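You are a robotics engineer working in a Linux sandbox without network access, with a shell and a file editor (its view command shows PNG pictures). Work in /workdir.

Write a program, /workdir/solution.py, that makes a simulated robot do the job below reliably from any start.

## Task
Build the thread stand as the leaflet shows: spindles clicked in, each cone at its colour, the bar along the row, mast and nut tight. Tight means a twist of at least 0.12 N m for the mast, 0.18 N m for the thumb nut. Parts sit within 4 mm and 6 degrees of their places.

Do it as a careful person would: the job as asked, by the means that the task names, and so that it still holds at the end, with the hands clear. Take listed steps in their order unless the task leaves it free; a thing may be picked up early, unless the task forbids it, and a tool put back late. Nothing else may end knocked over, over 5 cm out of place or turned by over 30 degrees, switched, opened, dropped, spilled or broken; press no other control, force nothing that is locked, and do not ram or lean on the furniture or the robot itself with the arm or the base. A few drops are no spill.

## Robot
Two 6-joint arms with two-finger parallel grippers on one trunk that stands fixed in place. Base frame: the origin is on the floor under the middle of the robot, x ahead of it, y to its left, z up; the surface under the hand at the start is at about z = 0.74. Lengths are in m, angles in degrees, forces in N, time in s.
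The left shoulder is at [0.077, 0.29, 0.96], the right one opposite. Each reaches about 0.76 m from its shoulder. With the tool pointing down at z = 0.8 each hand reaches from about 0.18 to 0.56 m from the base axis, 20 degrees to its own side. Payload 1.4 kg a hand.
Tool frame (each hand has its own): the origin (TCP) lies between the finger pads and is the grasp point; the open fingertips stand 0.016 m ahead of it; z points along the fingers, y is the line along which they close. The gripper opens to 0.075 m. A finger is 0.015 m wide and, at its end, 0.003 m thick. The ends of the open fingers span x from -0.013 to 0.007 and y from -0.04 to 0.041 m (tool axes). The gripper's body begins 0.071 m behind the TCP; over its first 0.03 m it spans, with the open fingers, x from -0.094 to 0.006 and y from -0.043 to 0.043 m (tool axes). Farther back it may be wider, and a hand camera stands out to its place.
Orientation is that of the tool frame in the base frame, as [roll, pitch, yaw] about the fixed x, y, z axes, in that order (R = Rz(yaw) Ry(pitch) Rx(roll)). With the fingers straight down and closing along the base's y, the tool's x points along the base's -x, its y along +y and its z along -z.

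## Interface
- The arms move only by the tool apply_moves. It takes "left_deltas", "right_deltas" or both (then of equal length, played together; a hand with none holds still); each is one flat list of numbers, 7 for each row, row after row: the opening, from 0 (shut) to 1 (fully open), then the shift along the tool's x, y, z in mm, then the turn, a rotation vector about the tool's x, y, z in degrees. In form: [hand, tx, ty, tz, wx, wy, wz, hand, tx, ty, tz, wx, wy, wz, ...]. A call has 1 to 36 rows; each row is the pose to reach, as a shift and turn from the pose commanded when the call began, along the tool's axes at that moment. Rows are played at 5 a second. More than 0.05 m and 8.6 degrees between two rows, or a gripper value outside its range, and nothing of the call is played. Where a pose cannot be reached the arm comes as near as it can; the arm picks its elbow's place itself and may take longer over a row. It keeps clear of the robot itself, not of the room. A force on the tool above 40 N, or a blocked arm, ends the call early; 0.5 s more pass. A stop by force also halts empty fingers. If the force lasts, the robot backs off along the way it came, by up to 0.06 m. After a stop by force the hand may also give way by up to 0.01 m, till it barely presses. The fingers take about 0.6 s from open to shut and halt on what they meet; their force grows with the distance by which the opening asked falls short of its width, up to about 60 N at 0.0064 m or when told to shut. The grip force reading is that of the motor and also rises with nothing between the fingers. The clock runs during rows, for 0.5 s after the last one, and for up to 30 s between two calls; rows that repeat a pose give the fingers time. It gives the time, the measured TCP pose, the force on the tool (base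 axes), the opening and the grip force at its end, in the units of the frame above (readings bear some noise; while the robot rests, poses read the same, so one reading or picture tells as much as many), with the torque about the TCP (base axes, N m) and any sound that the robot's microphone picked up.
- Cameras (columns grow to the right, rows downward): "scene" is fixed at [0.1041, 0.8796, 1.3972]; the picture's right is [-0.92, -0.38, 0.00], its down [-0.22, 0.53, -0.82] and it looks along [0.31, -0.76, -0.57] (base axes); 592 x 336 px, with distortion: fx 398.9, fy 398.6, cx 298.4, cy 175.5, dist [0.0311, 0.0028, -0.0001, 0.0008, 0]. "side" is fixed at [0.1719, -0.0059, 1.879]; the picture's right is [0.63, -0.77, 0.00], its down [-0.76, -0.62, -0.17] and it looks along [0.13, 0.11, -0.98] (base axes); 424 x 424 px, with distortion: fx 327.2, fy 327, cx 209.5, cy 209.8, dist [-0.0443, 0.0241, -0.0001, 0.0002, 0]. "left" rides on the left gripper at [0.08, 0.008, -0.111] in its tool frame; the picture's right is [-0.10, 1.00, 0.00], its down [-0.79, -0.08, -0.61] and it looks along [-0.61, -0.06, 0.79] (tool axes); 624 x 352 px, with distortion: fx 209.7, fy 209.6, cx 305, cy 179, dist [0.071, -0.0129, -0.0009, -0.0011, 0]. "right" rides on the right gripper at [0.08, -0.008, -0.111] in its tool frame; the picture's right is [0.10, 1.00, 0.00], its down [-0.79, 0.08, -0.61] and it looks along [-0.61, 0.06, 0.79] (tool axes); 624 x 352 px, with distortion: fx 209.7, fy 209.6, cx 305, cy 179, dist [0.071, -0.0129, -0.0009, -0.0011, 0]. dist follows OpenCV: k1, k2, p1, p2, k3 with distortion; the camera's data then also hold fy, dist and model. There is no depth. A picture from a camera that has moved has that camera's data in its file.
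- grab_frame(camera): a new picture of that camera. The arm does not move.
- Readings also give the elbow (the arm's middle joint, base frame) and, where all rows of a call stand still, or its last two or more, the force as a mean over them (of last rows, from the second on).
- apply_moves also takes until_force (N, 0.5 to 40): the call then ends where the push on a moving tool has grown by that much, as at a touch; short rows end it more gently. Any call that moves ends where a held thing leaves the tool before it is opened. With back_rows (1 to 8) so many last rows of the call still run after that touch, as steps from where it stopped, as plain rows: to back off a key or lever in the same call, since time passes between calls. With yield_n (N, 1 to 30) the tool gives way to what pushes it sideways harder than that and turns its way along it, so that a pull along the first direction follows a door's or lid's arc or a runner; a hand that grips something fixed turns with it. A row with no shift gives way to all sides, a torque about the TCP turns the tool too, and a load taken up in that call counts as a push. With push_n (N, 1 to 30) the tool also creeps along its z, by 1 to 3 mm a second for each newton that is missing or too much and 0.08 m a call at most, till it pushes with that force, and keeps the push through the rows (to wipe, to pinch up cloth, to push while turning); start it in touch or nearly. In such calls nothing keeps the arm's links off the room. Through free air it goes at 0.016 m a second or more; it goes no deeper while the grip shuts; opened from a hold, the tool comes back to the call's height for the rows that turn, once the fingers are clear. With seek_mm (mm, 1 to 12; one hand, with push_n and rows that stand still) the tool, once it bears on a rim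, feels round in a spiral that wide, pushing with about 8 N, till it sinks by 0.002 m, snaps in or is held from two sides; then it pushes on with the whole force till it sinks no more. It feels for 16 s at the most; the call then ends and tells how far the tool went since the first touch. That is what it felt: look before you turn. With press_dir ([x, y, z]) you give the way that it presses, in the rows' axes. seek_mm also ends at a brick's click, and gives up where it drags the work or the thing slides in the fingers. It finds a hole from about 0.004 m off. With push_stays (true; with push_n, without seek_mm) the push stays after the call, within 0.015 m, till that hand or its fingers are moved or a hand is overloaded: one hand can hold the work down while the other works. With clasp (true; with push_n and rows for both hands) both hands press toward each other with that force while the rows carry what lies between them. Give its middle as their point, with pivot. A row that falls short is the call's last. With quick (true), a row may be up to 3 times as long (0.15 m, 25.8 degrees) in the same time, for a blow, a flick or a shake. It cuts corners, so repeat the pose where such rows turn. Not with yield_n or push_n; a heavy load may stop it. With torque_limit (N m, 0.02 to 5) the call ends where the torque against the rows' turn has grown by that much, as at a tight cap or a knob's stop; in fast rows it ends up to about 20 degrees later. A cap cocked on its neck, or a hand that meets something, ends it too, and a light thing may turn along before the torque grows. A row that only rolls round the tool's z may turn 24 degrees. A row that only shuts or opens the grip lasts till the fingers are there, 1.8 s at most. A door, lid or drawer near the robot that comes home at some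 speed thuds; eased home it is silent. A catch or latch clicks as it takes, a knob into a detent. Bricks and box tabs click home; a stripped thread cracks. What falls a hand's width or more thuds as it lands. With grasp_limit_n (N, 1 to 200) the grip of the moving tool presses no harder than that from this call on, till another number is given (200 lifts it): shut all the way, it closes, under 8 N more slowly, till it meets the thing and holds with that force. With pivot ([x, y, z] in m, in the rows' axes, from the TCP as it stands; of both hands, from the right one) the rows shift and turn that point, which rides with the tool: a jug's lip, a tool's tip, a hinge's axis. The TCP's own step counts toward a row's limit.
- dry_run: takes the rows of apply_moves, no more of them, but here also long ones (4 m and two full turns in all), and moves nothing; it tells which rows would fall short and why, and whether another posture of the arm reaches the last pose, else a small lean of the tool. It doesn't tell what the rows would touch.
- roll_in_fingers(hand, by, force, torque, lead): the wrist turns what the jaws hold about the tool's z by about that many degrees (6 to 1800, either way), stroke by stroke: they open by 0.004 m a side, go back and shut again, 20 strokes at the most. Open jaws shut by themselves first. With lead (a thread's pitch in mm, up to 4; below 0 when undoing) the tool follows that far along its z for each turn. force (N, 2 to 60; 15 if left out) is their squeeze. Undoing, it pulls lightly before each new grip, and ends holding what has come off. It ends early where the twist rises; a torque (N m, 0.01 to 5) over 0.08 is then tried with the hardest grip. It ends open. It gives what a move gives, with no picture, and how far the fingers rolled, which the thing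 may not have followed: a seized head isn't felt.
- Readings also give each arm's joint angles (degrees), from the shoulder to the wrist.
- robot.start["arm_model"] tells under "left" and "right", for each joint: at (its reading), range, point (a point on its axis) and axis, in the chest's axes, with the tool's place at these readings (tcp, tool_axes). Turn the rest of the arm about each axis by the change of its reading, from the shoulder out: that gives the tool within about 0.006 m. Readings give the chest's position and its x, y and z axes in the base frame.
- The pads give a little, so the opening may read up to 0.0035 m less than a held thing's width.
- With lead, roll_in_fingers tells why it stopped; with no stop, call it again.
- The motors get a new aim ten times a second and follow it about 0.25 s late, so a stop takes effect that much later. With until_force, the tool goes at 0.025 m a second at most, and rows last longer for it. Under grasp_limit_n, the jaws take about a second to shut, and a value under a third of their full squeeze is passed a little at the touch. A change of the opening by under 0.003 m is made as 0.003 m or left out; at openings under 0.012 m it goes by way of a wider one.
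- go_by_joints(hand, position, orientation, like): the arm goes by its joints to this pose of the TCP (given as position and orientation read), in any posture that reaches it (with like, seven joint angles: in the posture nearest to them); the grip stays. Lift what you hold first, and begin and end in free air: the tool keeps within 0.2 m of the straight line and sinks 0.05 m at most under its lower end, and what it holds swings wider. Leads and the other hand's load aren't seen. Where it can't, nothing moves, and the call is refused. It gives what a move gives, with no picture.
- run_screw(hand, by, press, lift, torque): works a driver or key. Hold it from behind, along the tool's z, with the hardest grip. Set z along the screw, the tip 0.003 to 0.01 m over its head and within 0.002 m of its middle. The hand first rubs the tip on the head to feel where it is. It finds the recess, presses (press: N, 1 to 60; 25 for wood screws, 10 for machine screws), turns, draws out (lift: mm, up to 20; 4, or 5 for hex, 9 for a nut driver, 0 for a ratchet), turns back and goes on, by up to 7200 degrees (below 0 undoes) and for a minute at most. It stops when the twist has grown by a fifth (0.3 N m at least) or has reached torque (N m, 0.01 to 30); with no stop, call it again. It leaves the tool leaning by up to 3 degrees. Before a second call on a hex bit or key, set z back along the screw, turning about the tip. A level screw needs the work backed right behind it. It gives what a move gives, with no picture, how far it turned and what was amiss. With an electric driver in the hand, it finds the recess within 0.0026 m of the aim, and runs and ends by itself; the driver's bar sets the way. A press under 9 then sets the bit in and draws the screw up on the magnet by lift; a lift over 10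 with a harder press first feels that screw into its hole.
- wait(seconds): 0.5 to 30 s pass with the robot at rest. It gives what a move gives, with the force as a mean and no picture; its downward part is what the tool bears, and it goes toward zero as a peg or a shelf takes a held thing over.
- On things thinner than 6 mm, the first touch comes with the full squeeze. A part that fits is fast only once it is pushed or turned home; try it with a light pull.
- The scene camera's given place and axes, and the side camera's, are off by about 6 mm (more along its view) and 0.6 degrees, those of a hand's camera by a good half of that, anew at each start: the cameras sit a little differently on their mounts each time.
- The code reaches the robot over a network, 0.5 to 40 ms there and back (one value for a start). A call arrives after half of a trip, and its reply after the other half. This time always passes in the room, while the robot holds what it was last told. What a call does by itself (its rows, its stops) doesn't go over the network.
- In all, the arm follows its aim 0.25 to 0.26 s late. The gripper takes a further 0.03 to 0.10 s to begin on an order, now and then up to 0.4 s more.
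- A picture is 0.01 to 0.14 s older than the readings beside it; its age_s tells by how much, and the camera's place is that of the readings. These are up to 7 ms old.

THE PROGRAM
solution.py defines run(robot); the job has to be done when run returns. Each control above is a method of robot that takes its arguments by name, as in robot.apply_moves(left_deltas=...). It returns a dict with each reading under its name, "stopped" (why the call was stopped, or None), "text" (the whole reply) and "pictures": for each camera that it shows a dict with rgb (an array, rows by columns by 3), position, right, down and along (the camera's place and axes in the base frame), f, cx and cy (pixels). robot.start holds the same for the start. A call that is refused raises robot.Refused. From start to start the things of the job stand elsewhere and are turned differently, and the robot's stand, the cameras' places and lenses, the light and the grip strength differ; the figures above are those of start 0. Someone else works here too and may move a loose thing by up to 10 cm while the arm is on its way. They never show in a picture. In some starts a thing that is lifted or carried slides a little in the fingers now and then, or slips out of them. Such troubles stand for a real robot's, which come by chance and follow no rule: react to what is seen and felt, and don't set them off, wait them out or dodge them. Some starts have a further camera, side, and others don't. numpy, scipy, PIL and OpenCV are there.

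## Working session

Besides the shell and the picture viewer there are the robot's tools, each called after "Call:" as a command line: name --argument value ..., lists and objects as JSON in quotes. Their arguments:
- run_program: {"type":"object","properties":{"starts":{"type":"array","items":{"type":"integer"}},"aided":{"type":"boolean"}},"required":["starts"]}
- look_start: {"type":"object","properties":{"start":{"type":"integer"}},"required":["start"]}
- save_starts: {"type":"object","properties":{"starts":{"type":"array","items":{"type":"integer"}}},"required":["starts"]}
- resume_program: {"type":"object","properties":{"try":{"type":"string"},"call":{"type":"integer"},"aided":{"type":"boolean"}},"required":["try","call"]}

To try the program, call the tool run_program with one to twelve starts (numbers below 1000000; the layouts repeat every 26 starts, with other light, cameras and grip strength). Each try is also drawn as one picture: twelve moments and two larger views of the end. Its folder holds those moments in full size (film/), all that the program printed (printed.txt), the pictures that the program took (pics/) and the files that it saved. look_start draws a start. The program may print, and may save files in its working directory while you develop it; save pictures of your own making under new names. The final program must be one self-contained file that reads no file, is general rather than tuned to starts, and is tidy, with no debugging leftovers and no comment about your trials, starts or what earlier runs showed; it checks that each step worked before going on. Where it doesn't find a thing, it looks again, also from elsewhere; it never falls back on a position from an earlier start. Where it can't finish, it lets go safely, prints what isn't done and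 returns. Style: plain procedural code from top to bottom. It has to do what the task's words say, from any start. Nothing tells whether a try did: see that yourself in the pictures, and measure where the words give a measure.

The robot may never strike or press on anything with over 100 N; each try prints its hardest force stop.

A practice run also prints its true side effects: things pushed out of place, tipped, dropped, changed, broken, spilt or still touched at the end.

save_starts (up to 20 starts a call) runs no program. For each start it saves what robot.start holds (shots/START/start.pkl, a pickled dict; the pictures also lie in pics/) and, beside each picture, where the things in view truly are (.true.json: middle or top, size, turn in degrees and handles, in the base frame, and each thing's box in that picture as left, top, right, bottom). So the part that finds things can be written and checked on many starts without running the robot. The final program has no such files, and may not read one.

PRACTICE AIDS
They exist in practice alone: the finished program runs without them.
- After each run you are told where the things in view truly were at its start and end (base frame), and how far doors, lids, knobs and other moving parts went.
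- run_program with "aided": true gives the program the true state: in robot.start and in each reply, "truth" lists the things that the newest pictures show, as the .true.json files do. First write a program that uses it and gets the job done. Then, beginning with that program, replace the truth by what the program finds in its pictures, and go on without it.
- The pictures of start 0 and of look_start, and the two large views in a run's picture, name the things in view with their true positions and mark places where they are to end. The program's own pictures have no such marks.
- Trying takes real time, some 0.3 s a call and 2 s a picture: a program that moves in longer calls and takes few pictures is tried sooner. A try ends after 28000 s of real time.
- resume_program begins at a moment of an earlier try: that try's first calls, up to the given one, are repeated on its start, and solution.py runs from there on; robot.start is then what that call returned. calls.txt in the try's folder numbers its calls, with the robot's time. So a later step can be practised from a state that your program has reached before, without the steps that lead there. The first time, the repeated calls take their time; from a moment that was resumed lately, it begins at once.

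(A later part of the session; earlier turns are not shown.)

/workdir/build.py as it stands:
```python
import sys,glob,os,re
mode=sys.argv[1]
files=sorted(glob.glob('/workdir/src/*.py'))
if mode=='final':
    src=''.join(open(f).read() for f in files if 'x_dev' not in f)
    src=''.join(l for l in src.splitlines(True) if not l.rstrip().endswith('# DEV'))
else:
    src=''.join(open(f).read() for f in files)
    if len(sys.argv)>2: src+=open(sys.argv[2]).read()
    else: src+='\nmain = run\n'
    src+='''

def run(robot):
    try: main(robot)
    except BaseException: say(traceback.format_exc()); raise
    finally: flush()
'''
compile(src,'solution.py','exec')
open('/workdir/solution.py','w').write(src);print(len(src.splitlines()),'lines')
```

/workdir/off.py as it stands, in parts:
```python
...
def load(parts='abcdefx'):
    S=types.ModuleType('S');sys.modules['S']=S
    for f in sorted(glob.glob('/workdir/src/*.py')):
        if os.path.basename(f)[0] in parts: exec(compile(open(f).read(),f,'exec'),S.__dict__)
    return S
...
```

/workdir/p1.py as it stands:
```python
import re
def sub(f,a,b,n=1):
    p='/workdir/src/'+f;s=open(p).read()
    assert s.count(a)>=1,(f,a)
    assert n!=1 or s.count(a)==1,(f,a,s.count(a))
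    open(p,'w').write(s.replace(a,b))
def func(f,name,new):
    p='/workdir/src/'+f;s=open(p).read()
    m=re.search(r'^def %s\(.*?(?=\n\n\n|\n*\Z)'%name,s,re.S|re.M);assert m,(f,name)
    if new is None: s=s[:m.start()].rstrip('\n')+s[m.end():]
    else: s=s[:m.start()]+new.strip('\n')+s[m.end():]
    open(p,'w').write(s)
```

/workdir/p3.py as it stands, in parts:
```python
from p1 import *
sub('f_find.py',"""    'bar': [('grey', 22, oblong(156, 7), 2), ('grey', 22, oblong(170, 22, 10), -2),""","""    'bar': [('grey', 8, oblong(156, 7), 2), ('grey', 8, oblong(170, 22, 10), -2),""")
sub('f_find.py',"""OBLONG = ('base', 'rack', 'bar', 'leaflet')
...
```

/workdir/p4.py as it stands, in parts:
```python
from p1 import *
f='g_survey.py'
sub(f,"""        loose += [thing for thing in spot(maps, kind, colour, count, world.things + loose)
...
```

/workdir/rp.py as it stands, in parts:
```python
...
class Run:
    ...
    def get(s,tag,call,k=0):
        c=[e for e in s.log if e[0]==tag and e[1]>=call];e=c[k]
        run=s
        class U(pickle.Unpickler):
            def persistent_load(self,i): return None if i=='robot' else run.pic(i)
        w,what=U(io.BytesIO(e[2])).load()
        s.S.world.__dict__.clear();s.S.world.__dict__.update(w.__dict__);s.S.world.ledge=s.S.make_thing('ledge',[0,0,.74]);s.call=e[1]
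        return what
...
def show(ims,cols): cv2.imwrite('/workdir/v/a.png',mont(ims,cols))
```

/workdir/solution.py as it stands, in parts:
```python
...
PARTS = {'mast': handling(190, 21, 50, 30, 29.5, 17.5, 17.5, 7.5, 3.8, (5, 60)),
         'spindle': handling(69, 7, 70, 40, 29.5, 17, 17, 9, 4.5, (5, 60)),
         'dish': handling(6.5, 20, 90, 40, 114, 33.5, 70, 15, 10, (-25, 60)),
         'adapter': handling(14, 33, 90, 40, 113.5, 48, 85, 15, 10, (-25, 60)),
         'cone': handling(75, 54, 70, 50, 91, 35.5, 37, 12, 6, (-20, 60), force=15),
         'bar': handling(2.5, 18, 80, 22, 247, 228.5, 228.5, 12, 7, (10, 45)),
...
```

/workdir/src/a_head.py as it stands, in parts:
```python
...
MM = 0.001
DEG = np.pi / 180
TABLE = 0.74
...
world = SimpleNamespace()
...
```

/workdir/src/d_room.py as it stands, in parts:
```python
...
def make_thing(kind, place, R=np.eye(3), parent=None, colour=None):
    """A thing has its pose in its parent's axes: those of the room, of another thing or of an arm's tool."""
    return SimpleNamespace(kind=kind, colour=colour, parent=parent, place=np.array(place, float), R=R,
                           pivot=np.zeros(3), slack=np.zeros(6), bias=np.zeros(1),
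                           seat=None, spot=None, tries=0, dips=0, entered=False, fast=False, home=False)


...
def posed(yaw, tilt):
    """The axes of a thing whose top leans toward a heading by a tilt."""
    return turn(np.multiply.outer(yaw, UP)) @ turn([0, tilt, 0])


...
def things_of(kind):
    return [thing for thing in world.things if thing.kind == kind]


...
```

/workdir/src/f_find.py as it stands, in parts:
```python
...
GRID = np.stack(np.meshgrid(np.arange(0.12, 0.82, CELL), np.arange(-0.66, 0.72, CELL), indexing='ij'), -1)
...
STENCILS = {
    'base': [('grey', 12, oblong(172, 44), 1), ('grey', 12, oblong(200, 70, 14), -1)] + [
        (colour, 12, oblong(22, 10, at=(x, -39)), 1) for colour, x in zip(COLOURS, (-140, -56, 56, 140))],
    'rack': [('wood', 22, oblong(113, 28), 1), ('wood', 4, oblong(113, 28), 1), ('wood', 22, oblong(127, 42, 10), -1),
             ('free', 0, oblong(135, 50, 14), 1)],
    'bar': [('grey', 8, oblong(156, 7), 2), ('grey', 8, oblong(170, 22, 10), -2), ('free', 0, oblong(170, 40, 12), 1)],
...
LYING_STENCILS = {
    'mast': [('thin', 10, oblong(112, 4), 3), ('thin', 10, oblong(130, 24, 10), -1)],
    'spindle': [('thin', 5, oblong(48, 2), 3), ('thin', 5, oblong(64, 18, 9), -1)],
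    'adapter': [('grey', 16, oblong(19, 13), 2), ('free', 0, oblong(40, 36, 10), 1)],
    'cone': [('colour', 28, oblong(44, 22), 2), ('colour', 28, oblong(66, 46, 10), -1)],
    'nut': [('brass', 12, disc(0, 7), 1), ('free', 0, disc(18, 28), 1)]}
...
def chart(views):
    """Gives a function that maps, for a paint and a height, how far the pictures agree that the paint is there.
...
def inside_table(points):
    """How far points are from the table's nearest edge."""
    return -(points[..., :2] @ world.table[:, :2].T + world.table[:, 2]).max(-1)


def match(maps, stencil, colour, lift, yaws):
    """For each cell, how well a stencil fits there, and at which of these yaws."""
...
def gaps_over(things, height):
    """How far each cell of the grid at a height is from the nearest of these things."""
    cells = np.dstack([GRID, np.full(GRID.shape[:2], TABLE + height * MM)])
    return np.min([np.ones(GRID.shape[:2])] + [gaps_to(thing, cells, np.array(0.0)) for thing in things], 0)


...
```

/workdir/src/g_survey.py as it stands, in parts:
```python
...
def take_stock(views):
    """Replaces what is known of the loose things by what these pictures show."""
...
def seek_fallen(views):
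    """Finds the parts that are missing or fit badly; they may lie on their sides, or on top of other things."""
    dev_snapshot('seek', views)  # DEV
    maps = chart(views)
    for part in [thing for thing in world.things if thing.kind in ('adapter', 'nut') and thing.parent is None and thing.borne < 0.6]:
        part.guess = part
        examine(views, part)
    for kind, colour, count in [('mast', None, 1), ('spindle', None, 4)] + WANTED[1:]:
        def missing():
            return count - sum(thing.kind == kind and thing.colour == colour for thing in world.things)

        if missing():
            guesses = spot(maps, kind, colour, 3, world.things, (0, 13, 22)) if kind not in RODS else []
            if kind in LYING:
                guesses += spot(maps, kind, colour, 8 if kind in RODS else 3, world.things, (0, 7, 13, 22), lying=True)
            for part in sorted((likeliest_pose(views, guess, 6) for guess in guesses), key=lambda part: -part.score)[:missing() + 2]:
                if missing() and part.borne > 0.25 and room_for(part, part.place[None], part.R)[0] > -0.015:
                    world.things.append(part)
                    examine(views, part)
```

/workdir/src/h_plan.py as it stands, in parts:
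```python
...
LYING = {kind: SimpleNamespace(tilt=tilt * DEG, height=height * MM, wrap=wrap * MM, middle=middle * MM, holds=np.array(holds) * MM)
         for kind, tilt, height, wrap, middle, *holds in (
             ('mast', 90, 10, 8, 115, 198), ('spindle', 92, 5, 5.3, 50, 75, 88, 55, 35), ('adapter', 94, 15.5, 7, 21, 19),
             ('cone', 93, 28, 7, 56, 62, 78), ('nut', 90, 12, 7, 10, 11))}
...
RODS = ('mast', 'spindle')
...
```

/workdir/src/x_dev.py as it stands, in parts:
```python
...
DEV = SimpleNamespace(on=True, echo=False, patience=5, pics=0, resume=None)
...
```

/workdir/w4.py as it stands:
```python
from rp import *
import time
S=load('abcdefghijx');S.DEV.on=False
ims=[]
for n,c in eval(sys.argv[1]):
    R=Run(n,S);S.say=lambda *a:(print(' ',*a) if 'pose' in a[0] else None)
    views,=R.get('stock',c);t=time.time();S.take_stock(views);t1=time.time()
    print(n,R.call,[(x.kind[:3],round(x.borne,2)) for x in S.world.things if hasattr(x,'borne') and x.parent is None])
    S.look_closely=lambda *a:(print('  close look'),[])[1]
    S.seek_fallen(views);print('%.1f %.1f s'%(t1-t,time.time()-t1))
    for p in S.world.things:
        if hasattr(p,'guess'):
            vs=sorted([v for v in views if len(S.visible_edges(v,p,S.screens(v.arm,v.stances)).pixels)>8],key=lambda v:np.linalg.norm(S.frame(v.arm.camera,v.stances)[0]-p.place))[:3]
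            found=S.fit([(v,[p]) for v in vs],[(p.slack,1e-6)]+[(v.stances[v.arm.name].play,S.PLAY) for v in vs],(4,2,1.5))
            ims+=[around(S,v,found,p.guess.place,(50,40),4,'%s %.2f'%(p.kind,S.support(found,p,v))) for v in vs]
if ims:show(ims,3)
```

View /workdir/runs/047_start11/film.png

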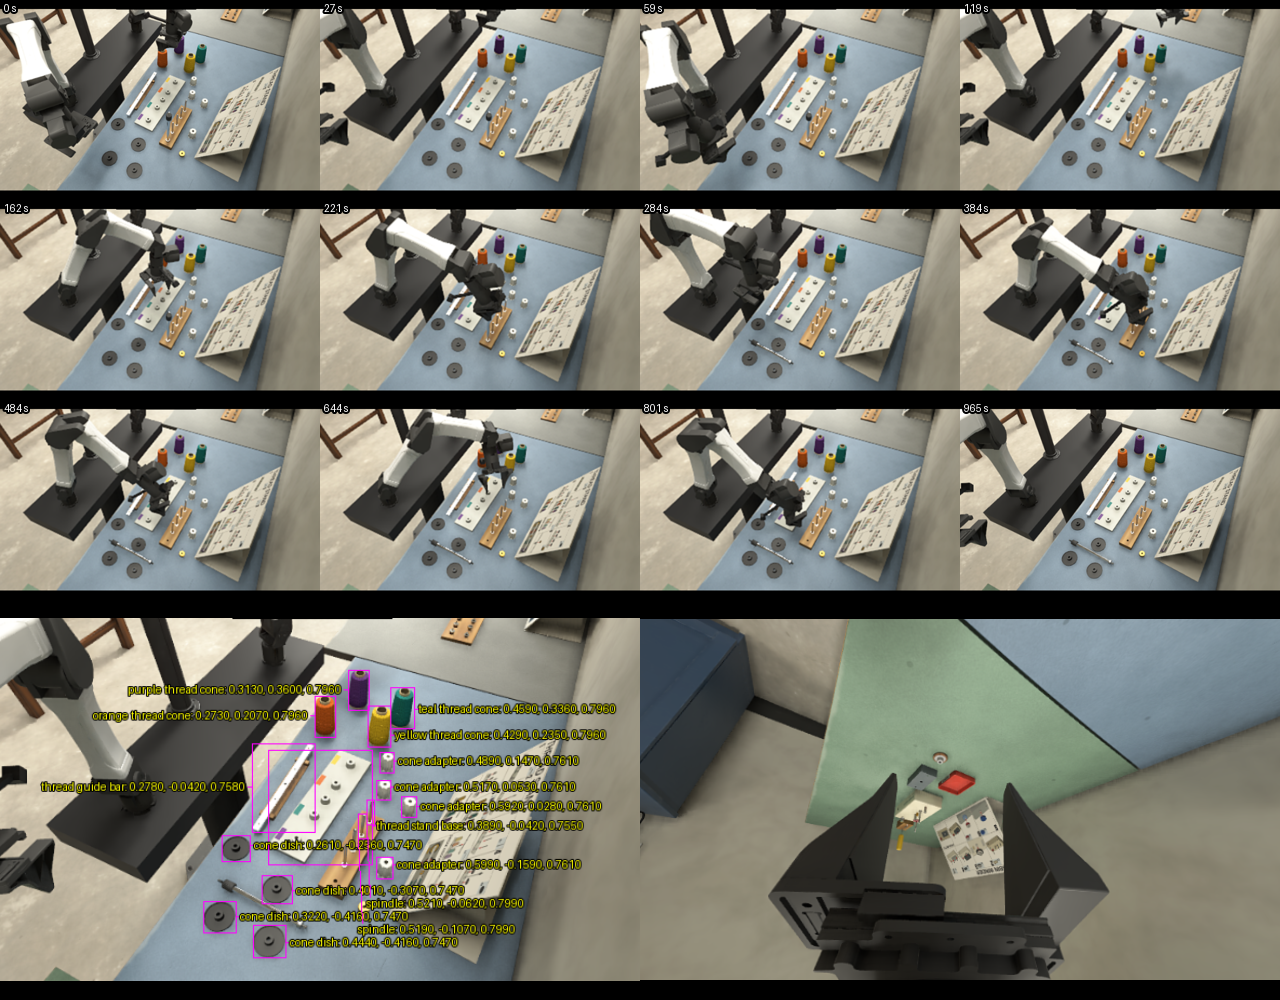

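```bash
cd /workdir; export OMP_NUM_THREADS=1 OPENBLAS_NUM_THREADS=1; cat > e_tmp.py <<'EOF'
from p1 import *
func('f_find.py','spot','''def without(maps, known):
    """The maps with the known things blanked out, all but the middle of the flat ones."""
    covered, flat = ((gaps_over(things, 3) < 0).astype(np.uint8)
                     for things in (known, [thing for thing in known if thing.kind in ('base', 'rack')]))
    shown = (cv2.dilate(covered, np.ones((5, 5), np.uint8)) == 0) | (cv2.erode(flat, np.ones((7, 7), np.uint8)) > 0)
    return lambda paint, height: maps(paint, height) * shown


def spot(maps, kind, colour=None, count=1, known=(), lifts=(0,), lying=False):
    """The best fitting places for things of a kind, on the table or lifted, where no known ones are; each has a score."""
    yaws = np.arange(-180, 0, 3.0) * DEG if lying or kind in ('rack', 'bar') else np.zeros(1)
    yaws = np.arange(-135, -44, 3.0) * DEG if kind in ('base', 'leaflet') else yaws
    stencil, maps = (LYING_STENCILS if lying else STENCILS)[kind], without(maps, known) if kind in RODS else maps
    scores, yaws = np.swapaxes([match(maps, stencil, colour, lift, yaws) for lift in lifts], 0, 1)
    for score, lift in zip(scores, lifts):
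        score[gaps_over(known, lift + 14 - 8 * lying) < (4 if lying else 12) * MM] = 0
    if lying:
        scores[:, inside_table(GRID) < 0.015] = 0
    found = []
    for _ in range(count):
        best = np.unravel_index(scores.argmax(), scores.shape)
        thing = make_thing(kind, [*GRID[best[1:]], TABLE + lifts[best[0]] * MM], posed(yaws[best], 0), colour=colour)
        thing.score = scores[best]
        taken = (LYING[kind].middle + 0.01, 0.03) if lying else (0.04, 0.04)
        scores[:, np.linalg.norm((GRID - thing.place[:2]) @ thing.R[:2, :2] / taken, axis=2) < 1] = 0
        found.append(thing)
    return found
''')
EOF
python3 e_tmp.py; python3 build.py dev; python3 w4.py "[('047_start11',100),('047_start23',100),('046_start19',300)]" 2>&1 | grep -v adapter | cut -c1-170
```

```text
2270 lines
047_start11 103 [('rac', np.float64(0.96)), ('bar', np.float64(0.98)), ('con', np.float64(0.88)), ('con', np.float64(0.89)), ('con', np.float64(0.46)), ('con', np.float64
     pose mast [ 468. -126.  762.] stencil 0.73 lies [468.98 -18.01 769.66] [ 0.01 -1.   -0.02] borne 0.52 3.9(L-89) 3.5(L-91) -0.5(L-91) -3.1(L-91)
     pose mast [648.  42. 740.] stencil 0.59 lies [643.63 -82.2  749.72] [ 0.07  1.   -0.  ] borne 0.44 -1.0(L86) -4.2(L-94) -5.0(L-96) -6.9(L-95)
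     pose mast [636. -99. 740.] stencil 0.58 lies [ 626.41 -230.27  749.57] [0.09 1.   0.  ] borne 0.39 -0.1(L85) -3.8(L-96) -4.3(L84) -5.1(L84)
     pose mast [321.   9. 762.] stencil 0.55 lies [325.67 121.13 775.25] [-0.03 -1.   -0.01] borne 0.40 -3.6(L-92) -4.7(L-94) -5.1(L-92) -9.2(L86)
     pose mast [270. 585. 740.] stencil 0.48 lies [169.02 584.64 749.32] [ 1.    0.03 -0.01] borne 0.33 -7.5(L2) -8.0(L-180) -8.1(L-179) -9.8(L0)
     pose mast [708. 579. 740.] stencil 0.45 lies [811.15 577.91 749.89] [-1.    0.03 -0.  ] borne 0.43 3.1(L178) 2.2(L-3) -0.7(L178) -1.2(L179)
     pose mast [396. 585. 740.] stencil 0.45 lies [294.67 590.29 748.57] [ 1.   -0.01 -0.  ] borne 0.36 -7.7(L-1) -9.5(L-0) -10.4(L-0) -10.5(L-178)
     pose mast [ 462. -252.  762.] stencil 0.43 lies [ 452.9  -359.49  773.49] [ 0.07  1.   -0.01] borne 0.36 -5.2(L86) -8.7(L86) -9.8(L86) -12.9(L85)
  close look
  close look
     pose mast [ 470.28 -132.98  762.  ] stencil 0.00 lies [469.46 -17.56 769.92] [-0.01 -1.    0.01] borne 0.51 10.5(L-91) 2.6(L-90) 0.2(L89) 0.0(L-91)
7.4 14.3 s
047_start23 103 [('rac', np.float64(0.97)), ('bar', np.float64(0.93)), ('con', np.float64(0.9)), ('con', np.float64(0.9)), ('con', np.float64(0.69)), ('con', np.float64(0
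     pose mast [504. -39. 762.] stencil 0.76 lies [516.32  84.34 771.76] [-0.09 -1.   -0.  ] borne 0.52 8.4(L-95) 2.4(L-93) 1.5(L81) 1.2(L83)
     pose mast [666. -42. 762.] stencil 0.61 lies [652.29  86.22 770.52] [ 0.07 -1.   -0.  ] borne 0.58 12.4(L-86) 2.0(L-88) 1.7(L93) 1.7(L96)
     pose mast [351. 114. 762.] stencil 0.61 lies [362.28 240.32 769.92] [-0.03 -1.    0.  ] borne 0.42 -3.5(L-92) -6.4(L87) -7.3(L-93) -9.0(L87)
     pose mast [654.  87. 747.] stencil 0.56 lies [655.11 187.54 756.62] [ 0.04 -1.    0.  ] borne 0.49 2.5(L-87) 2.1(L94) -2.3(L-79) -3.6(L93)
     pose mast [564. -36. 762.] stencil 0.52 lies [ 554.51 -153.71  769.92] [0.13 0.99 0.  ] borne 0.49 3.3(L83) 2.1(L79) 0.2(L83) -1.7(L79)
     pose mast [ 636. -204.  740.] stencil 0.49 lies [ 530.43 -201.96  744.62] [ 1.   -0.09  0.01] borne 0.62 25.5(L-5) 22.2(L-7) 17.0(L175) 15.5(L-7)
     pose mast [348. -12. 762.] stencil 0.49 lies [354.07 120.31 771.03] [-0.01 -1.    0.01] borne 0.35 -10.8(L-91) -13.4(L90) -14.3(L-93) -15.4(L-91)
     pose mast [315. 681. 740.] stencil 0.49 lies [443.35 683.93 749.01] [-1.  0.  0.] borne 0.39 -2.0(L180) -2.6(L-1) -2.8(L179) -5.3(L-0)
  close look
  close look
     pose mast [ 644.93 -212.54  740.  ] stencil 0.00 lies [ 532.79 -201.51  749.27] [ 1.   -0.09 -0.  ] borne 0.69 37.4(L-5) 37.0(L-5) 36.8(L-6) 34.8(L-5)
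  close look
  close look
7.6 31.3 s
046_start19 395 [('rac', np.float64(0.98)), ('bar', np.float64(0.91)), ('con', np.float64(0.9)), ('con', np.float64(0.87)), ('con', np.float64(0.55)), ('con', np.float64(
     pose spindle [486.  -6. 753.] stencil 0.87 lies [489.93  61.62 760.92] [-0.04 -1.   -0.03] borne 0.26 -10.7(L-92) -15.6(L-94) -19.1(L-95) -20.5(L87)
     pose spindle [483. -66. 753.] stencil 0.83 lies [486.55  -2.78 760.64] [-0.05 -1.   -0.03] borne 0.31 -9.7(L-93) -18.5(L-91) -18.6(L86) -20.4(L88)
     pose spindle [585. 147. 753.] stencil 0.77 lies [578.13 106.89 758.29] [ 0.12  0.99 -0.03] borne 0.41 2.9(L83) -1.7(L-95) -2.3(L85) -3.2(L75)
     pose spindle [516.  21. 762.] stencil 0.71 lies [521.7   57.89 767.54] [-0.17 -0.99 -0.03] borne 0.35 -2.5(L-100) -2.8(L-92) -4.1(L-93) -6.0(L83)
     pose spindle [585. 327. 753.] stencil 0.71 lies [580.55 375.96 759.91] [ 0.04 -1.   -0.04] borne 0.60 15.4(L-88) 13.5(L89) 12.5(L89) 11.5(L-88)
     pose spindle [585.  87. 753.] stencil 0.70 lies [581.45 128.01 758.5 ] [ 0.02 -1.   -0.03] borne 0.47 6.1(L-89) 5.5(L-89) 1.7(L-88) -1.0(L90)
     pose spindle [453. 291. 740.] stencil 0.70 lies [443.18 333.8  745.82] [ 0.31 -0.95 -0.03] borne 0.67 22.1(L-72) 16.7(L-72) 16.2(L105) 13.7(L-75)
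     pose spindle [585. 387. 740.] stencil 0.69 lies [588.53 345.73 746.89] [ 0.02  1.   -0.04] borne 0.43 2.8(L89) -6.0(L85) -6.3(L82) -6.6(L-81)
  close look
  close look
     pose spindle [458.9  286.37 740.  ] stencil 0.00 lies [472.19 242.45 745.53] [-0.27  0.96 -0.03] borne 0.75 32.7(L106) 29.7(L106) 29.1(L106) 16.8(L105)
8.4 14.1 s
```

```bash
cd /workdir; export OMP_NUM_THREADS=1 OPENBLAS_NUM_THREADS=1; cat > w8.py <<'EOF'
from rp import *
S=load('abcdefghijx');S.DEV.on=False
ims=[]
for n,c in eval(sys.argv[1]):
    R=Run(n,S);S.say=lambda *a:None
    views,=R.get('stock',c);S.take_stock(views)
    maps=S.chart(views);m2=S.without(maps,S.world.things)
    for a in (maps('thin',8),m2('thin',8),maps('free',0)):
        ims.append(cv2.resize(cv2.cvtColor((np.clip(a,0,1)*255).astype(np.uint8)[::-1,::-1][:,40:-40],cv2.COLOR_GRAY2BGR),None,fx=1.3,fy=1.3))
show(ims,3)
EOF
python3 w8.py "[('047_start11',100),('047_start23',100),('046_start19',300)]"
```

```text
(no output)
```

View /workdir/v/a.png

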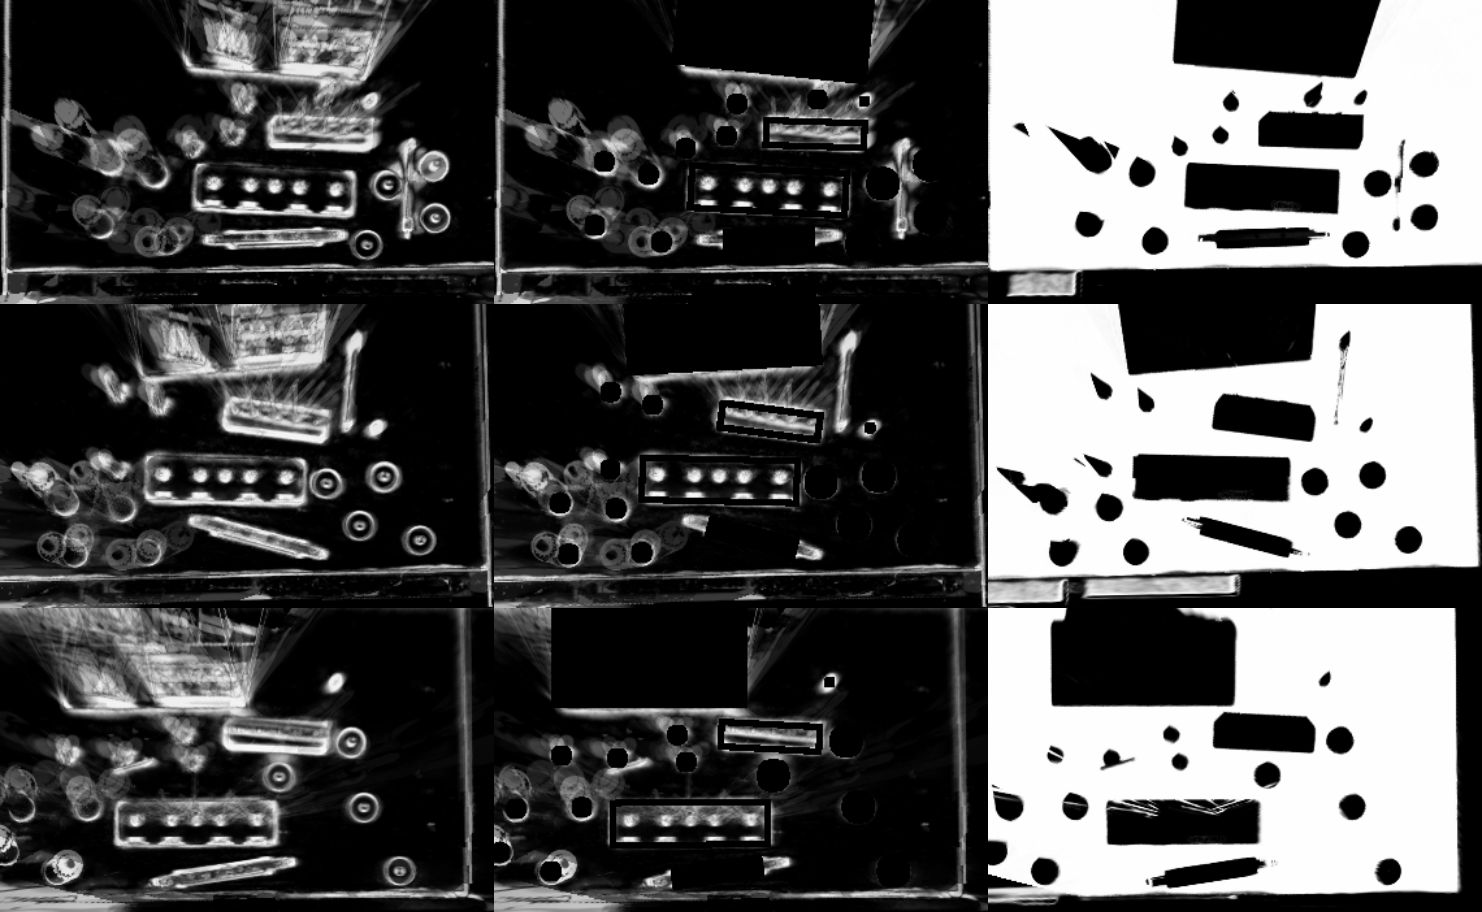

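```bash
cd /workdir; export OMP_NUM_THREADS=1 OPENBLAS_NUM_THREADS=1; cat > e_tmp.py <<'EOF'
from p1 import *
func('f_find.py','without','''def without(maps, known):
    """The maps with the known things blanked out, all but the middle of the base."""
    plate = cv2.erode((gaps_over([world.base], 3) < 0).astype(np.uint8), np.ones((7, 7), np.uint8)) > 0
    clear = (gaps_over(known, 3) > 6 * MM) & (gaps_over(things_of('leaflet') + things_of('rack'), 3) > 0.018)
    return lambda paint, height: maps(paint, height) * (plate | clear)
''')
sub('g_survey.py',"8 if kind in RODS else 3, world.things, (0, 7, 13, 22), lying=True)","8 if kind in RODS else 3, world.things, (0, 13), lying=True)")
EOF
python3 e_tmp.py; python3 build.py dev; python3 w4.py "[('047_start11',100),('047_start23',100),('046_start19',300)]" 2>&1 | grep -v adapter | cut -c1-170
```

```text
2269 lines
047_start11 103 [('rac', np.float64(0.96)), ('bar', np.float64(0.98)), ('con', np.float64(0.88)), ('con', np.float64(0.89)), ('con', np.float64(0.46)), ('con', np.float64
     pose mast [624. -96. 753.] stencil 0.56 lies [ 614.81 -225.7   762.88] [0.09 1.   0.  ] borne 0.38 -4.3(L85) -4.5(L-96) -5.2(L84) -6.0(L86)
     pose mast [636.  51. 753.] stencil 0.55 lies [644.76 153.04 762.54] [-0.08 -1.    0.  ] borne 0.42 0.2(L-95) -7.2(L85) -10.9(L-94) -11.4(L85)
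     pose mast [324.  30. 753.] stencil 0.52 lies [326.7  131.26 771.27] [ 0.02 -1.   -0.1 ] borne 0.42 -7.9(L-89) -9.8(L-92) -13.6(L-92) -15.6(L92)
     pose mast [270. 585. 740.] stencil 0.48 lies [169.02 584.64 749.32] [ 1.    0.03 -0.01] borne 0.33 -7.5(L2) -8.0(L-180) -8.1(L-179) -9.8(L0)
     pose mast [708. 579. 740.] stencil 0.45 lies [811.15 577.91 749.89] [-1.    0.03 -0.  ] borne 0.43 3.1(L178) 2.2(L-3) -0.7(L178) -1.2(L179)
     pose mast [396. 585. 740.] stencil 0.45 lies [294.67 590.29 748.57] [ 1.   -0.01 -0.  ] borne 0.36 -7.7(L-1) -9.5(L-0) -10.4(L-0) -10.5(L-178)
     pose mast [ 381. -336.  740.] stencil 0.41 lies [ 499.05 -335.03  749.48] [-1.   -0.03 -0.  ] borne 0.51 17.8(L-178) 10.9(L-178) 9.2(L2) 4.3(L-179)
     pose mast [318. -96. 753.] stencil 0.39 lies [334.02  24.41 758.8 ] [-0.04 -1.   -0.02] borne 0.45 -1.4(L-92) -8.0(L-91) -11.3(L-92) -14.6(L87)
  close look
  close look
     pose mast [ 384.1  -338.37  740.  ] stencil 0.00 lies [ 500.66 -347.13  747.5 ] [-1.    0.03  0.01] borne 0.72 51.6(L178) 51.6(L178) 49.5(L178) 47.9(L178)
7.4 13.5 s
047_start23 103 [('rac', np.float64(0.97)), ('bar', np.float64(0.93)), ('con', np.float64(0.9)), ('con', np.float64(0.9)), ('con', np.float64(0.69)), ('con', np.float64(0
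     pose mast [648.  63. 753.] stencil 0.57 lies [659.15 -54.   762.44] [-0.07  1.   -0.  ] borne 0.51 6.8(L94) 6.7(L-88) 1.8(L-87) 1.6(L-84)
     pose mast [354. 129. 753.] stencil 0.55 lies [355.22 233.49 762.4 ] [ 0.02 -1.    0.  ] borne 0.41 -0.8(L-89) -4.1(L90) -7.9(L88) -8.1(L-90)
     pose mast [ 636. -204.  740.] stencil 0.50 lies [ 530.43 -201.96  744.62] [ 1.   -0.09  0.01] borne 0.62 25.5(L-5) 22.2(L-7) 17.0(L175) 15.5(L-7)
     pose mast [351.   3. 753.] stencil 0.49 lies [357.16 131.   762.62] [-0.01 -1.    0.  ] borne 0.39 -4.2(L-91) -6.2(L-91) -6.4(L-95) -9.1(L-91)
     pose mast [315. 681. 740.] stencil 0.49 lies [443.35 683.93 749.01] [-1.  0.  0.] borne 0.39 -2.0(L180) -2.6(L-1) -2.8(L179) -5.3(L-0)
     pose mast [441. 681. 740.] stencil 0.47 lies [337.66 684.49 749.26] [ 1.    0.02 -0.01] borne 0.32 -10.3(L1) -12.6(L0) -13.2(L1) -13.9(L180)
     pose mast [654. -63. 753.] stencil 0.42 lies [647.35  47.23 763.01] [ 0.06 -1.    0.  ] borne 0.48 2.1(L-86) -8.1(L94) -10.6(L-88) -11.1(L-83)
     pose mast [633. 195. 753.] stencil 0.41 lies [661.1   98.31 763.55] [-0.24  0.97 -0.01] borne 0.37 -7.9(L104) -11.0(L99) -11.1(L103) -12.7(L-80)
  close look
  close look
     pose mast [ 644.93 -212.54  740.  ] stencil 0.00 lies [ 532.79 -201.51  749.27] [ 1.   -0.09 -0.  ] borne 0.69 37.4(L-5) 37.0(L-5) 36.8(L-6) 34.8(L-5)
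8.2 26.7 s
046_start19 395 [('rac', np.float64(0.98)), ('bar', np.float64(0.91)), ('con', np.float64(0.9)), ('con', np.float64(0.87)), ('con', np.float64(0.55)), ('con', np.float64(
     pose spindle [453. 291. 740.] stencil 0.69 lies [443.18 333.8  745.82] [ 0.31 -0.95 -0.03] borne 0.67 22.1(L-72) 16.7(L-72) 16.2(L105) 13.7(L-75)
     pose spindle [570. 366. 753.] stencil 0.55 lies [573.71 427.22 760.19] [ 0.04 -1.   -0.04] borne 0.44 3.5(L-87) -7.4(L82) -8.2(L82) -9.6(L93)
     pose spindle [573. 237. 753.] stencil 0.54 lies [573.95 276.25 759.1 ] [ 0.14 -0.99 -0.03] borne 0.32 -3.6(L-82) -5.0(L81) -6.4(L85) -7.1(L83)
     pose spindle [573. 177. 753.] stencil 0.49 lies [573.33 123.89 759.92] [ 0.05  1.   -0.04] borne 0.49 6.7(L87) 6.0(L86) 2.0(L-95) 0.7(L-90)
     pose spindle [324. -42. 740.] stencil 0.49 lies [273.89 -37.38 747.37] [ 1.    0.01 -0.03] borne 0.70 18.9(L1) 15.5(L1) 13.6(L179) 8.1(L179)
     pose spindle [570. 306. 753.] stencil 0.47 lies [576.77 370.62 760.25] [ 0.   -1.   -0.03] borne 0.41 3.0(L-90) -4.2(L-92) -6.2(L88) -8.4(L-96)
     pose spindle [363. 144. 753.] stencil 0.46 lies [367.62 197.39 760.66] [ 0.02 -1.   -0.03] borne 0.43 3.7(L-89) 3.0(L89) 2.1(L89) 1.3(L-89)
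     pose spindle [321. 171. 753.] stencil 0.45 lies [319.02 208.89 758.79] [ 0.04 -1.   -0.04] borne 0.31 -2.5(L-88) -3.8(L97) -5.2(L90) -5.8(L93)
  close look
  close look
     pose spindle [458.9  286.37 740.  ] stencil 0.00 lies [472.19 242.45 745.53] [-0.27  0.96 -0.03] borne 0.75 32.7(L106) 29.7(L106) 29.1(L106) 16.8(L105)
9.0 12.7 s
```

```bash
cd /workdir; cat > e_tmp.py <<'EOF'
from p1 import *
sub('f_find.py',"""    clear = (gaps_over(known, 3) > 6 * MM) & (gaps_over(things_of('leaflet') + things_of('rack'), 3) > 0.018)""",
"""    clear = (gaps_over(known, 3) > 6 * MM) & (gaps_over([thing for thing in known if thing.kind not in PARTS], 3) > 0.018)""")
EOF
python3 e_tmp.py; python3 build.py dev; OMP_NUM_THREADS=1 python3 w4.py "[('046_start19',300)]" 2>&1 | grep -v adapter | cut -c1-170; cp -r src old/src_048; tail -12 solution.py
```

```text
2269 lines
046_start19 395 [('rac', np.float64(0.98)), ('bar', np.float64(0.91)), ('con', np.float64(0.9)), ('con', np.float64(0.87)), ('con', np.float64(0.55)), ('con', np.float64(
     pose spindle [453. 291. 740.] stencil 0.69 lies [443.18 333.8  745.82] [ 0.31 -0.95 -0.03] borne 0.67 22.1(L-72) 16.7(L-72) 16.2(L105) 13.7(L-75)
     pose spindle [570. 366. 753.] stencil 0.55 lies [573.71 427.22 760.19] [ 0.04 -1.   -0.04] borne 0.44 3.5(L-87) -7.4(L82) -8.2(L82) -9.6(L93)
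     pose spindle [573. 237. 753.] stencil 0.54 lies [573.95 276.25 759.1 ] [ 0.14 -0.99 -0.03] borne 0.32 -3.6(L-82) -5.0(L81) -6.4(L85) -7.1(L83)
     pose spindle [573. 177. 753.] stencil 0.49 lies [573.33 123.89 759.92] [ 0.05  1.   -0.04] borne 0.49 6.7(L87) 6.0(L86) 2.0(L-95) 0.7(L-90)
     pose spindle [570. 306. 753.] stencil 0.47 lies [576.77 370.62 760.25] [ 0.   -1.   -0.03] borne 0.41 3.0(L-90) -4.2(L-92) -6.2(L88) -8.4(L-96)
     pose spindle [363. 144. 753.] stencil 0.46 lies [367.62 197.39 760.66] [ 0.02 -1.   -0.03] borne 0.43 3.7(L-89) 3.0(L89) 2.1(L89) 1.3(L-89)
     pose spindle [321. 171. 753.] stencil 0.45 lies [319.02 208.89 758.79] [ 0.04 -1.   -0.04] borne 0.31 -2.5(L-88) -3.8(L97) -5.2(L90) -5.8(L93)
     pose spindle [330. 111. 753.] stencil 0.43 lies [321.76 169.56 759.91] [ 0.14 -0.99 -0.04] borne 0.28 -4.2(L-82) -4.7(L-77) -5.7(L-76) -6.1(L104)
  close look
  close look
     pose spindle [458.9  286.37 740.  ] stencil 0.00 lies [472.19 242.45 745.53] [-0.27  0.96 -0.03] borne 0.75 32.7(L106) 29.7(L106) 29.1(L106) 16.8(L105)
8.7 12.7 s


def print(*a):
    say('PRINT', *a)

main = run


def run(robot):
    try: main(robot)
    except BaseException: say(traceback.format_exc()); raise
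    finally: flush()
```

Call:
run_program --starts '[44,46,48,50,51,29,34,38,41,42,45,47]'

```text
start 44: the simulator could not run this start; take another

start 46: the simulator could not run this start; take another

start 48: the simulator could not run this start; take another

start 50: the program ran to its end; ended at 3453 s after 1489 calls; force stops 0; side effects: none; picture: runs/048_start50/film.png
truly, at the start (base frame, m): thread stand base middle [0.388, 0.004, 0.755], turned -96.0 degrees; cone dish middle [0.412, -0.244, 0.747], turned 178.0 degrees; cone adapter middle [0.544, 0.042, 0.761], turned -1.0 degrees; yellow thread cone middle [0.531, 0.26, 0.796], turned -55.0 degrees; cone dish middle [0.345, -0.447, 0.747], turned -11.0 degrees; cone adapter middle [0.522, 0.178, 0.761], turned -23.0 degrees; orange thread cone middle [0.288, 0.294, 0.796], turned 118.0 degrees; cone dish middle [0.622, -0.365, 0.747], turned 46.0 degrees; cone adapter middle [0.608, -0.019, 0.761], turned 172.0 degrees; teal thread cone middle [0.475, 0.416, 0.796], turned 2.0 degrees; cone dish middle [0.472, -0.43, 0.747], turned 71.0 degrees; cone adapter middle [0.616, 0.039, 0.761], turned -76.0 degrees; purple thread cone middle [0.285, 0.42, 0.796], turned 112.0 degrees; thread guide bar middle [0.264, 0.053, 0.758], turned -90.0 degrees; spindle middle [0.505, -0.067, 0.799], turned -90.0 degrees; spindle middle [0.505, -0.112, 0.799], turned -90.0 degrees
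truly, at the end (base frame, m): thread stand base middle [0.388, 0.004, 0.755], turned -96.0 degrees; cone dish middle [0.399, 0.059, 0.781], turned 139.0 degrees; cone adapter middle [0.379, -0.136, 0.809], turned -28.0 degrees; yellow thread cone middle [0.406, 0.143, 0.833], turned -94.0 degrees; cone dish middle [0.379, -0.136, 0.781], turned 59.0 degrees; cone adapter middle [0.407, 0.143, 0.809], turned 13.0 degrees; orange thread cone middle [0.399, 0.061, 0.833], turned 104.0 degrees; cone dish middle [0.388, -0.053, 0.781], turned 123.0 degrees; cone adapter middle [0.387, -0.052, 0.809], turned -165.0 degrees; teal thread cone middle [0.386, -0.053, 0.833], turned -2.0 degrees; cone dish middle [0.407, 0.143, 0.781], turned 133.0 degrees; cone adapter middle [0.399, 0.059, 0.809], turned -125.0 degrees; purple thread cone middle [0.379, -0.135, 0.833], turned -21.0 degrees; thread guide bar middle [0.393, 0.003, 0.974], turned -95.0 degrees; mast middle [0.393, 0.003, 0.873], turned -38.0 degrees; thumb nut middle [0.393, 0.003, 0.987], turned -124.0 degrees

start 51: the simulator could not run this start; take another

start 29: the simulator could not run this start; take another

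start 34: the simulator could not run this start; take another

start 38: the program ran to its end; ended at 2702 s after 1077 calls; force stops 0; side effects: none; picture: runs/048_start38/film.png
truly, at the start (base frame, m): thread stand base middle [0.345, -0.034, 0.755], turned -89.0 degrees; cone dish middle [0.189, -0.278, 0.747], turned -27.0 degrees; cone adapter middle [0.452, 0.155, 0.761], turned -1.0 degrees; yellow thread cone middle [0.426, 0.233, 0.796], turned 171.0 degrees; cone dish middle [0.369, -0.462, 0.747], turned -168.0 degrees; cone adapter middle [0.54, 0.137, 0.761], turned 175.0 degrees; orange thread cone middle [0.244, 0.239, 0.796], turned -178.0 degrees; cone dish middle [0.261, -0.447, 0.747], turned -62.0 degrees; cone adapter middle [0.464, 0.096, 0.761], turned 138.0 degrees; teal thread cone middle [0.478, 0.354, 0.796], turned -56.0 degrees; cone dish middle [0.452, -0.37, 0.747], turned -83.0 degrees; cone adapter middle [0.453, -0.005, 0.761], turned 132.0 degrees; purple thread cone middle [0.333, 0.333, 0.796], turned -137.0 degrees; thread guide bar middle [0.209, -0.021, 0.758], turned -96.0 degrees; spindle middle [0.491, -0.11, 0.799], turned -86.0 degrees; spindle middle [0.494, -0.155, 0.799], turned -86.0 degrees
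truly, at the end (base frame, m): thread stand base middle [0.345, -0.034, 0.755], turned -89.0 degrees; cone dish middle [0.349, 0.022, 0.781], turned 130.0 degrees; cone adapter middle [0.349, 0.022, 0.809], turned 126.0 degrees; yellow thread cone middle [0.346, 0.107, 0.833], turned 137.0 degrees; cone dish middle [0.352, -0.174, 0.781], turned -118.0 degrees; cone adapter middle [0.352, -0.174, 0.809], turned 127.0 degrees; orange thread cone middle [0.348, 0.023, 0.833], turned -164.0 degrees; cone dish middle [0.348, 0.106, 0.781], turned 50.0 degrees; cone adapter middle [0.347, 0.106, 0.809], turned 134.0 degrees; teal thread cone middle [0.351, -0.091, 0.834], turned -126.0 degrees; cone dish middle [0.351, -0.09, 0.781], turned 6.0 degrees; cone adapter middle [0.351, -0.09, 0.809], turned 133.0 degrees; purple thread cone middle [0.351, -0.173, 0.833], turned 128.0 degrees; thread guide bar middle [0.35, -0.035, 0.974], turned -89.0 degrees; spindle middle [0.349, 0.022, 0.806], turned -106.0 degrees; spindle middle [0.352, -0.174, 0.806], turned -130.0 degrees

start 41: the simulator could not run this start; take another

start 42: the program ran to its end; ended at 2844 s after 1163 calls; force stops 0; side effects: none; picture: runs/048_start42/film.png
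truly, at the start (base frame, m): thread stand base middle [0.366, 0.024, 0.755], turned -94.0 degrees; cone dish middle [0.231, -0.241, 0.747], turned -123.0 degrees; cone adapter middle [0.476, 0.069, 0.761], turned -27.0 degrees; yellow thread cone middle [0.39, 0.324, 0.796], turned -67.0 degrees; cone dish middle [0.283, -0.471, 0.747], turned 70.0 degrees; cone adapter middle [0.503, 0.213, 0.761], turned 155.0 degrees; orange thread cone middle [0.273, 0.336, 0.796], turned 82.0 degrees; cone dish middle [0.389, -0.458, 0.747], turned -174.0 degrees; cone adapter middle [0.546, 0.021, 0.761], turned -47.0 degrees; teal thread cone middle [0.395, 0.473, 0.796], turned 113.0 degrees; cone dish middle [0.386, -0.221, 0.747], turned 68.0 degrees; cone adapter middle [0.439, -0.311, 0.761], turned -128.0 degrees; purple thread cone middle [0.244, 0.515, 0.796], turned 21.0 degrees; thread guide bar middle [0.248, 0.086, 0.758], turned -91.0 degrees; spindle middle [0.483, -0.055, 0.799], turned -90.0 degrees; spindle middle [0.483, -0.1, 0.799], turned -90.0 degrees
truly, at the end (base frame, m): thread stand base middle [0.366, 0.024, 0.755], turned -94.0 degrees; cone dish middle [0.375, 0.08, 0.781], turned 18.0 degrees; yellow thread cone middle [0.38, 0.164, 0.833], turned -116.0 degrees; cone dish middle [0.36, -0.116, 0.781], turned 146.0 degrees; cone adapter middle [0.375, 0.079, 0.809], turned 94.0 degrees; orange thread cone middle [0.373, 0.08, 0.833], turned -73.0 degrees; cone dish middle [0.367, -0.032, 0.781], turned -78.0 degrees; cone adapter middle [0.367, -0.032, 0.809], turned -30.0 degrees; teal thread cone middle [0.366, -0.031, 0.833], turned 27.0 degrees; cone dish middle [0.382, 0.163, 0.781], turned 100.0 degrees; cone adapter middle [0.361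, -0.116, 0.809], turned -127.0 degrees; purple thread cone middle [0.359, -0.115, 0.833], turned -85.0 degrees; thread guide bar middle [0.371, 0.023, 0.974], turned -94.0 degrees; spindle middle [0.376, 0.079, 0.806], turned -116.0 degrees; spindle middle [0.382, 0.163, 0.806], turned -62.0 degrees; spindle middle [0.36, -0.116, 0.806], turned -118.0 degrees

start 45: the program ran to its end; ended at 3159 s after 1253 calls; force stops 0; side effects: none; picture: runs/048_start45/film.png
truly, at the start (base frame, m): thread stand base middle [0.325, 0.146, 0.755], turned -90.0 degrees; cone dish middle [0.209, -0.323, 0.747], turned -9.0 degrees; cone adapter middle [0.531, 0.173, 0.761], turned -139.0 degrees; yellow thread cone middle [0.365, 0.396, 0.796], turned -71.0 degrees; cone dish middle [0.359, -0.243, 0.747], turned 96.0 degrees; cone adapter middle [0.487, 0.442, 0.761], turned 127.0 degrees; orange thread cone middle [0.217, 0.468, 0.796], turned 78.0 degrees; cone dish middle [0.512, -0.217, 0.747], turned -102.0 degrees; cone adapter middle [0.478, 0.312, 0.761], turned -145.0 degrees; teal thread cone middle [0.364, 0.548, 0.796], turned -168.0 degrees; cone dish middle [0.434, -0.048, 0.747], turned -99.0 degrees; cone adapter middle [0.468, 0.153, 0.761], turned -8.0 degrees; purple thread cone middle [0.263, 0.587, 0.796], turned 119.0 degrees; thread guide bar middle [0.211, 0.084, 0.758], turned -82.0 degrees; spindle middle [0.531, 0.047, 0.799], turned -93.0 degrees; spindle middle [0.529, 0.002, 0.799], turned -93.0 degrees
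truly, at the end (base frame, m): thread stand base middle [0.324, 0.146, 0.755], turned -90.0 degrees; cone dish middle [0.329, 0.006, 0.781], turned -51.0 degrees; cone adapter middle [0.329, 0.202, 0.809], turned 177.0 degrees; yellow thread cone middle [0.328, 0.286, 0.833], turned -132.0 degrees; cone dish middle [0.329, 0.202, 0.781], turned 86.0 degrees; cone adapter middle [0.329, 0.286, 0.809], turned 129.0 degrees; orange thread cone middle [0.328, 0.202, 0.833], turned 80.0 degrees; cone dish middle [0.329, 0.09, 0.781], turned -37.0 degrees; cone adapter middle [0.328, 0.006, 0.809], turned 173.0 degrees; teal thread cone middle [0.327, 0.091, 0.833], turned 146.0 degrees; cone dish middle [0.33, 0.286, 0.781], turned -70.0 degrees; cone adapter middle [0.329, 0.09, 0.809], turned -9.0 degrees; purple thread cone middle [0.327, 0.007, 0.833], turned 8.0 degrees; thread guide bar middle [0.329, 0.146, 0.974], turned -91.0 degrees; spindle middle [0.329, 0.202, 0.806], turned -135.0 degrees; spindle middle [0.33, 0.286, 0.806], turned -81.0 degrees

start 47: the program ran to its end; ended at 2791 s after 1155 calls; force stops 0; side effects: none; picture: runs/048_start47/film.png
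truly, at the start (base frame, m): thread stand base middle [0.401, 0.153, 0.755], turned -96.0 degrees; cone dish middle [0.453, -0.231, 0.747], turned -113.0 degrees; cone adapter middle [0.526, 0.163, 0.761], turned 34.0 degrees; yellow thread cone middle [0.45, 0.411, 0.796], turned -92.0 degrees; cone dish middle [0.252, -0.14, 0.747], turned -110.0 degrees; cone adapter middle [0.566, 0.259, 0.761], turned 0.0 degrees; orange thread cone middle [0.265, 0.342, 0.796], turned -152.0 degrees; cone dish middle [0.385, -0.12, 0.747], turned -49.0 degrees; cone adapter middle [0.602, 0.47, 0.761], turned -71.0 degrees; teal thread cone middle [0.346, 0.553, 0.796], turned -87.0 degrees; cone dish middle [0.683, -0.184, 0.747], turned 150.0 degrees; cone adapter middle [0.551, 0.379, 0.761], turned 173.0 degrees; purple thread cone middle [0.264, 0.454, 0.796], turned 92.0 degrees; thread guide bar middle [0.268, 0.093, 0.758], turned -89.0 degrees; spindle middle [0.547, 0.086, 0.799], turned -87.0 degrees; spindle middle [0.55, 0.041, 0.799], turned -87.0 degrees
truly, at the end (base frame, m): thread stand base middle [0.401, 0.153, 0.755], turned -96.0 degrees; cone dish middle [0.391, 0.013, 0.781], turned -78.0 degrees; cone adapter middle [0.4, 0.097, 0.809], turned -51.0 degrees; yellow thread cone middle [0.419, 0.292, 0.833], turned -150.0 degrees; cone dish middle [0.421, 0.291, 0.781], turned -23.0 degrees; cone adapter middle [0.421, 0.291, 0.809], turned 38.0 degrees; orange thread cone middle [0.41, 0.209, 0.833], turned -148.0 degrees; cone dish middle [0.412, 0.208, 0.781], turned -81.0 degrees; cone adapter middle [0.412, 0.208, 0.809], turned -143.0 degrees; teal thread cone middle [0.399, 0.098, 0.833], turned -179.0 degrees; cone dish middle [0.4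, 0.096, 0.781], turned -150.0 degrees; cone adapter middle [0.39, 0.013, 0.809], turned 112.0 degrees; purple thread cone middle [0.389, 0.014, 0.833], turned -15.0 degrees; thread guide bar middle [0.405, 0.151, 0.974], turned -95.0 degrees; spindle middle [0.412, 0.208, 0.806], turned -127.0 degrees; spindle middle [0.421, 0.291, 0.806], turned -31.0 degrees
```

```bash
cd /workdir; ls runs | grep 048; df -h /workdir /tmp | cat; du -sh runs; for s in 50 38 42 45 47; do echo == $s; grep "PRINT\|!!\|cpu" runs/048_start$s/log.txt | grep -v "heard" | cut -c1-170; done
```

```text
048_start29
048_start34
048_start38
048_start41
048_start42
048_start44
048_start45
048_start46
048_start47
048_start48
048_start50
048_start51
Filesystem      Size  Used Avail Use% Mounted on
/dev/vda        252G  5.3G   76G   7% /
/dev/vda        252G  5.3G   76G   7% /
3.7G	runs
== 50
 894 2052.9 !! stops so far: 1 | stopped in row 14 (left hand): the held thing left the tool; the commanded pose is now the measured one
 895 2053.8 PRINT setback: stopped in row 14 (left hand): the held thing left the tool; the commanded pose is now the measured one
1077 2523.4 PRINT setback: the way is beyond the reach of the left arm
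1489 3453.1 PRINT the thread stand is built
1489 3453.1 cpu 281.843583635
== 38
 763 1914.7 PRINT setback: the cone cannot be brought to its seat in this hold
1077 2702.3 PRINT the thread stand is built
1077 2702.3 cpu 250.716369527
== 42
 532 1281.2 PRINT setback: the dish has turned in the fingers
1163 2843.9 PRINT the thread stand is built
1163 2843.9 cpu 228.06579942
== 45
 421 1021.1 PRINT setback: the dish is not where it was
 677 1641.4 PRINT setback: the adapter has not taken hold
 829 2018.7 PRINT setback: the right arm finds no free way
 882 2193.6 !! stopped in row 12 (left hand): the held thing left the tool; the commanded pose is now the measured one
 883 2194.5 PRINT setback: stopped in row 12 (left hand): the held thing left the tool; the commanded pose is now the measured one
1253 3158.6 PRINT the thread stand is built
1253 3158.6 cpu 283.117049829
== 47
 500 1228.5 PRINT setback: the dish cannot be lined up
1155 2791.4 PRINT the thread stand is built
1155 2791.4 cpu 231.65306282
```

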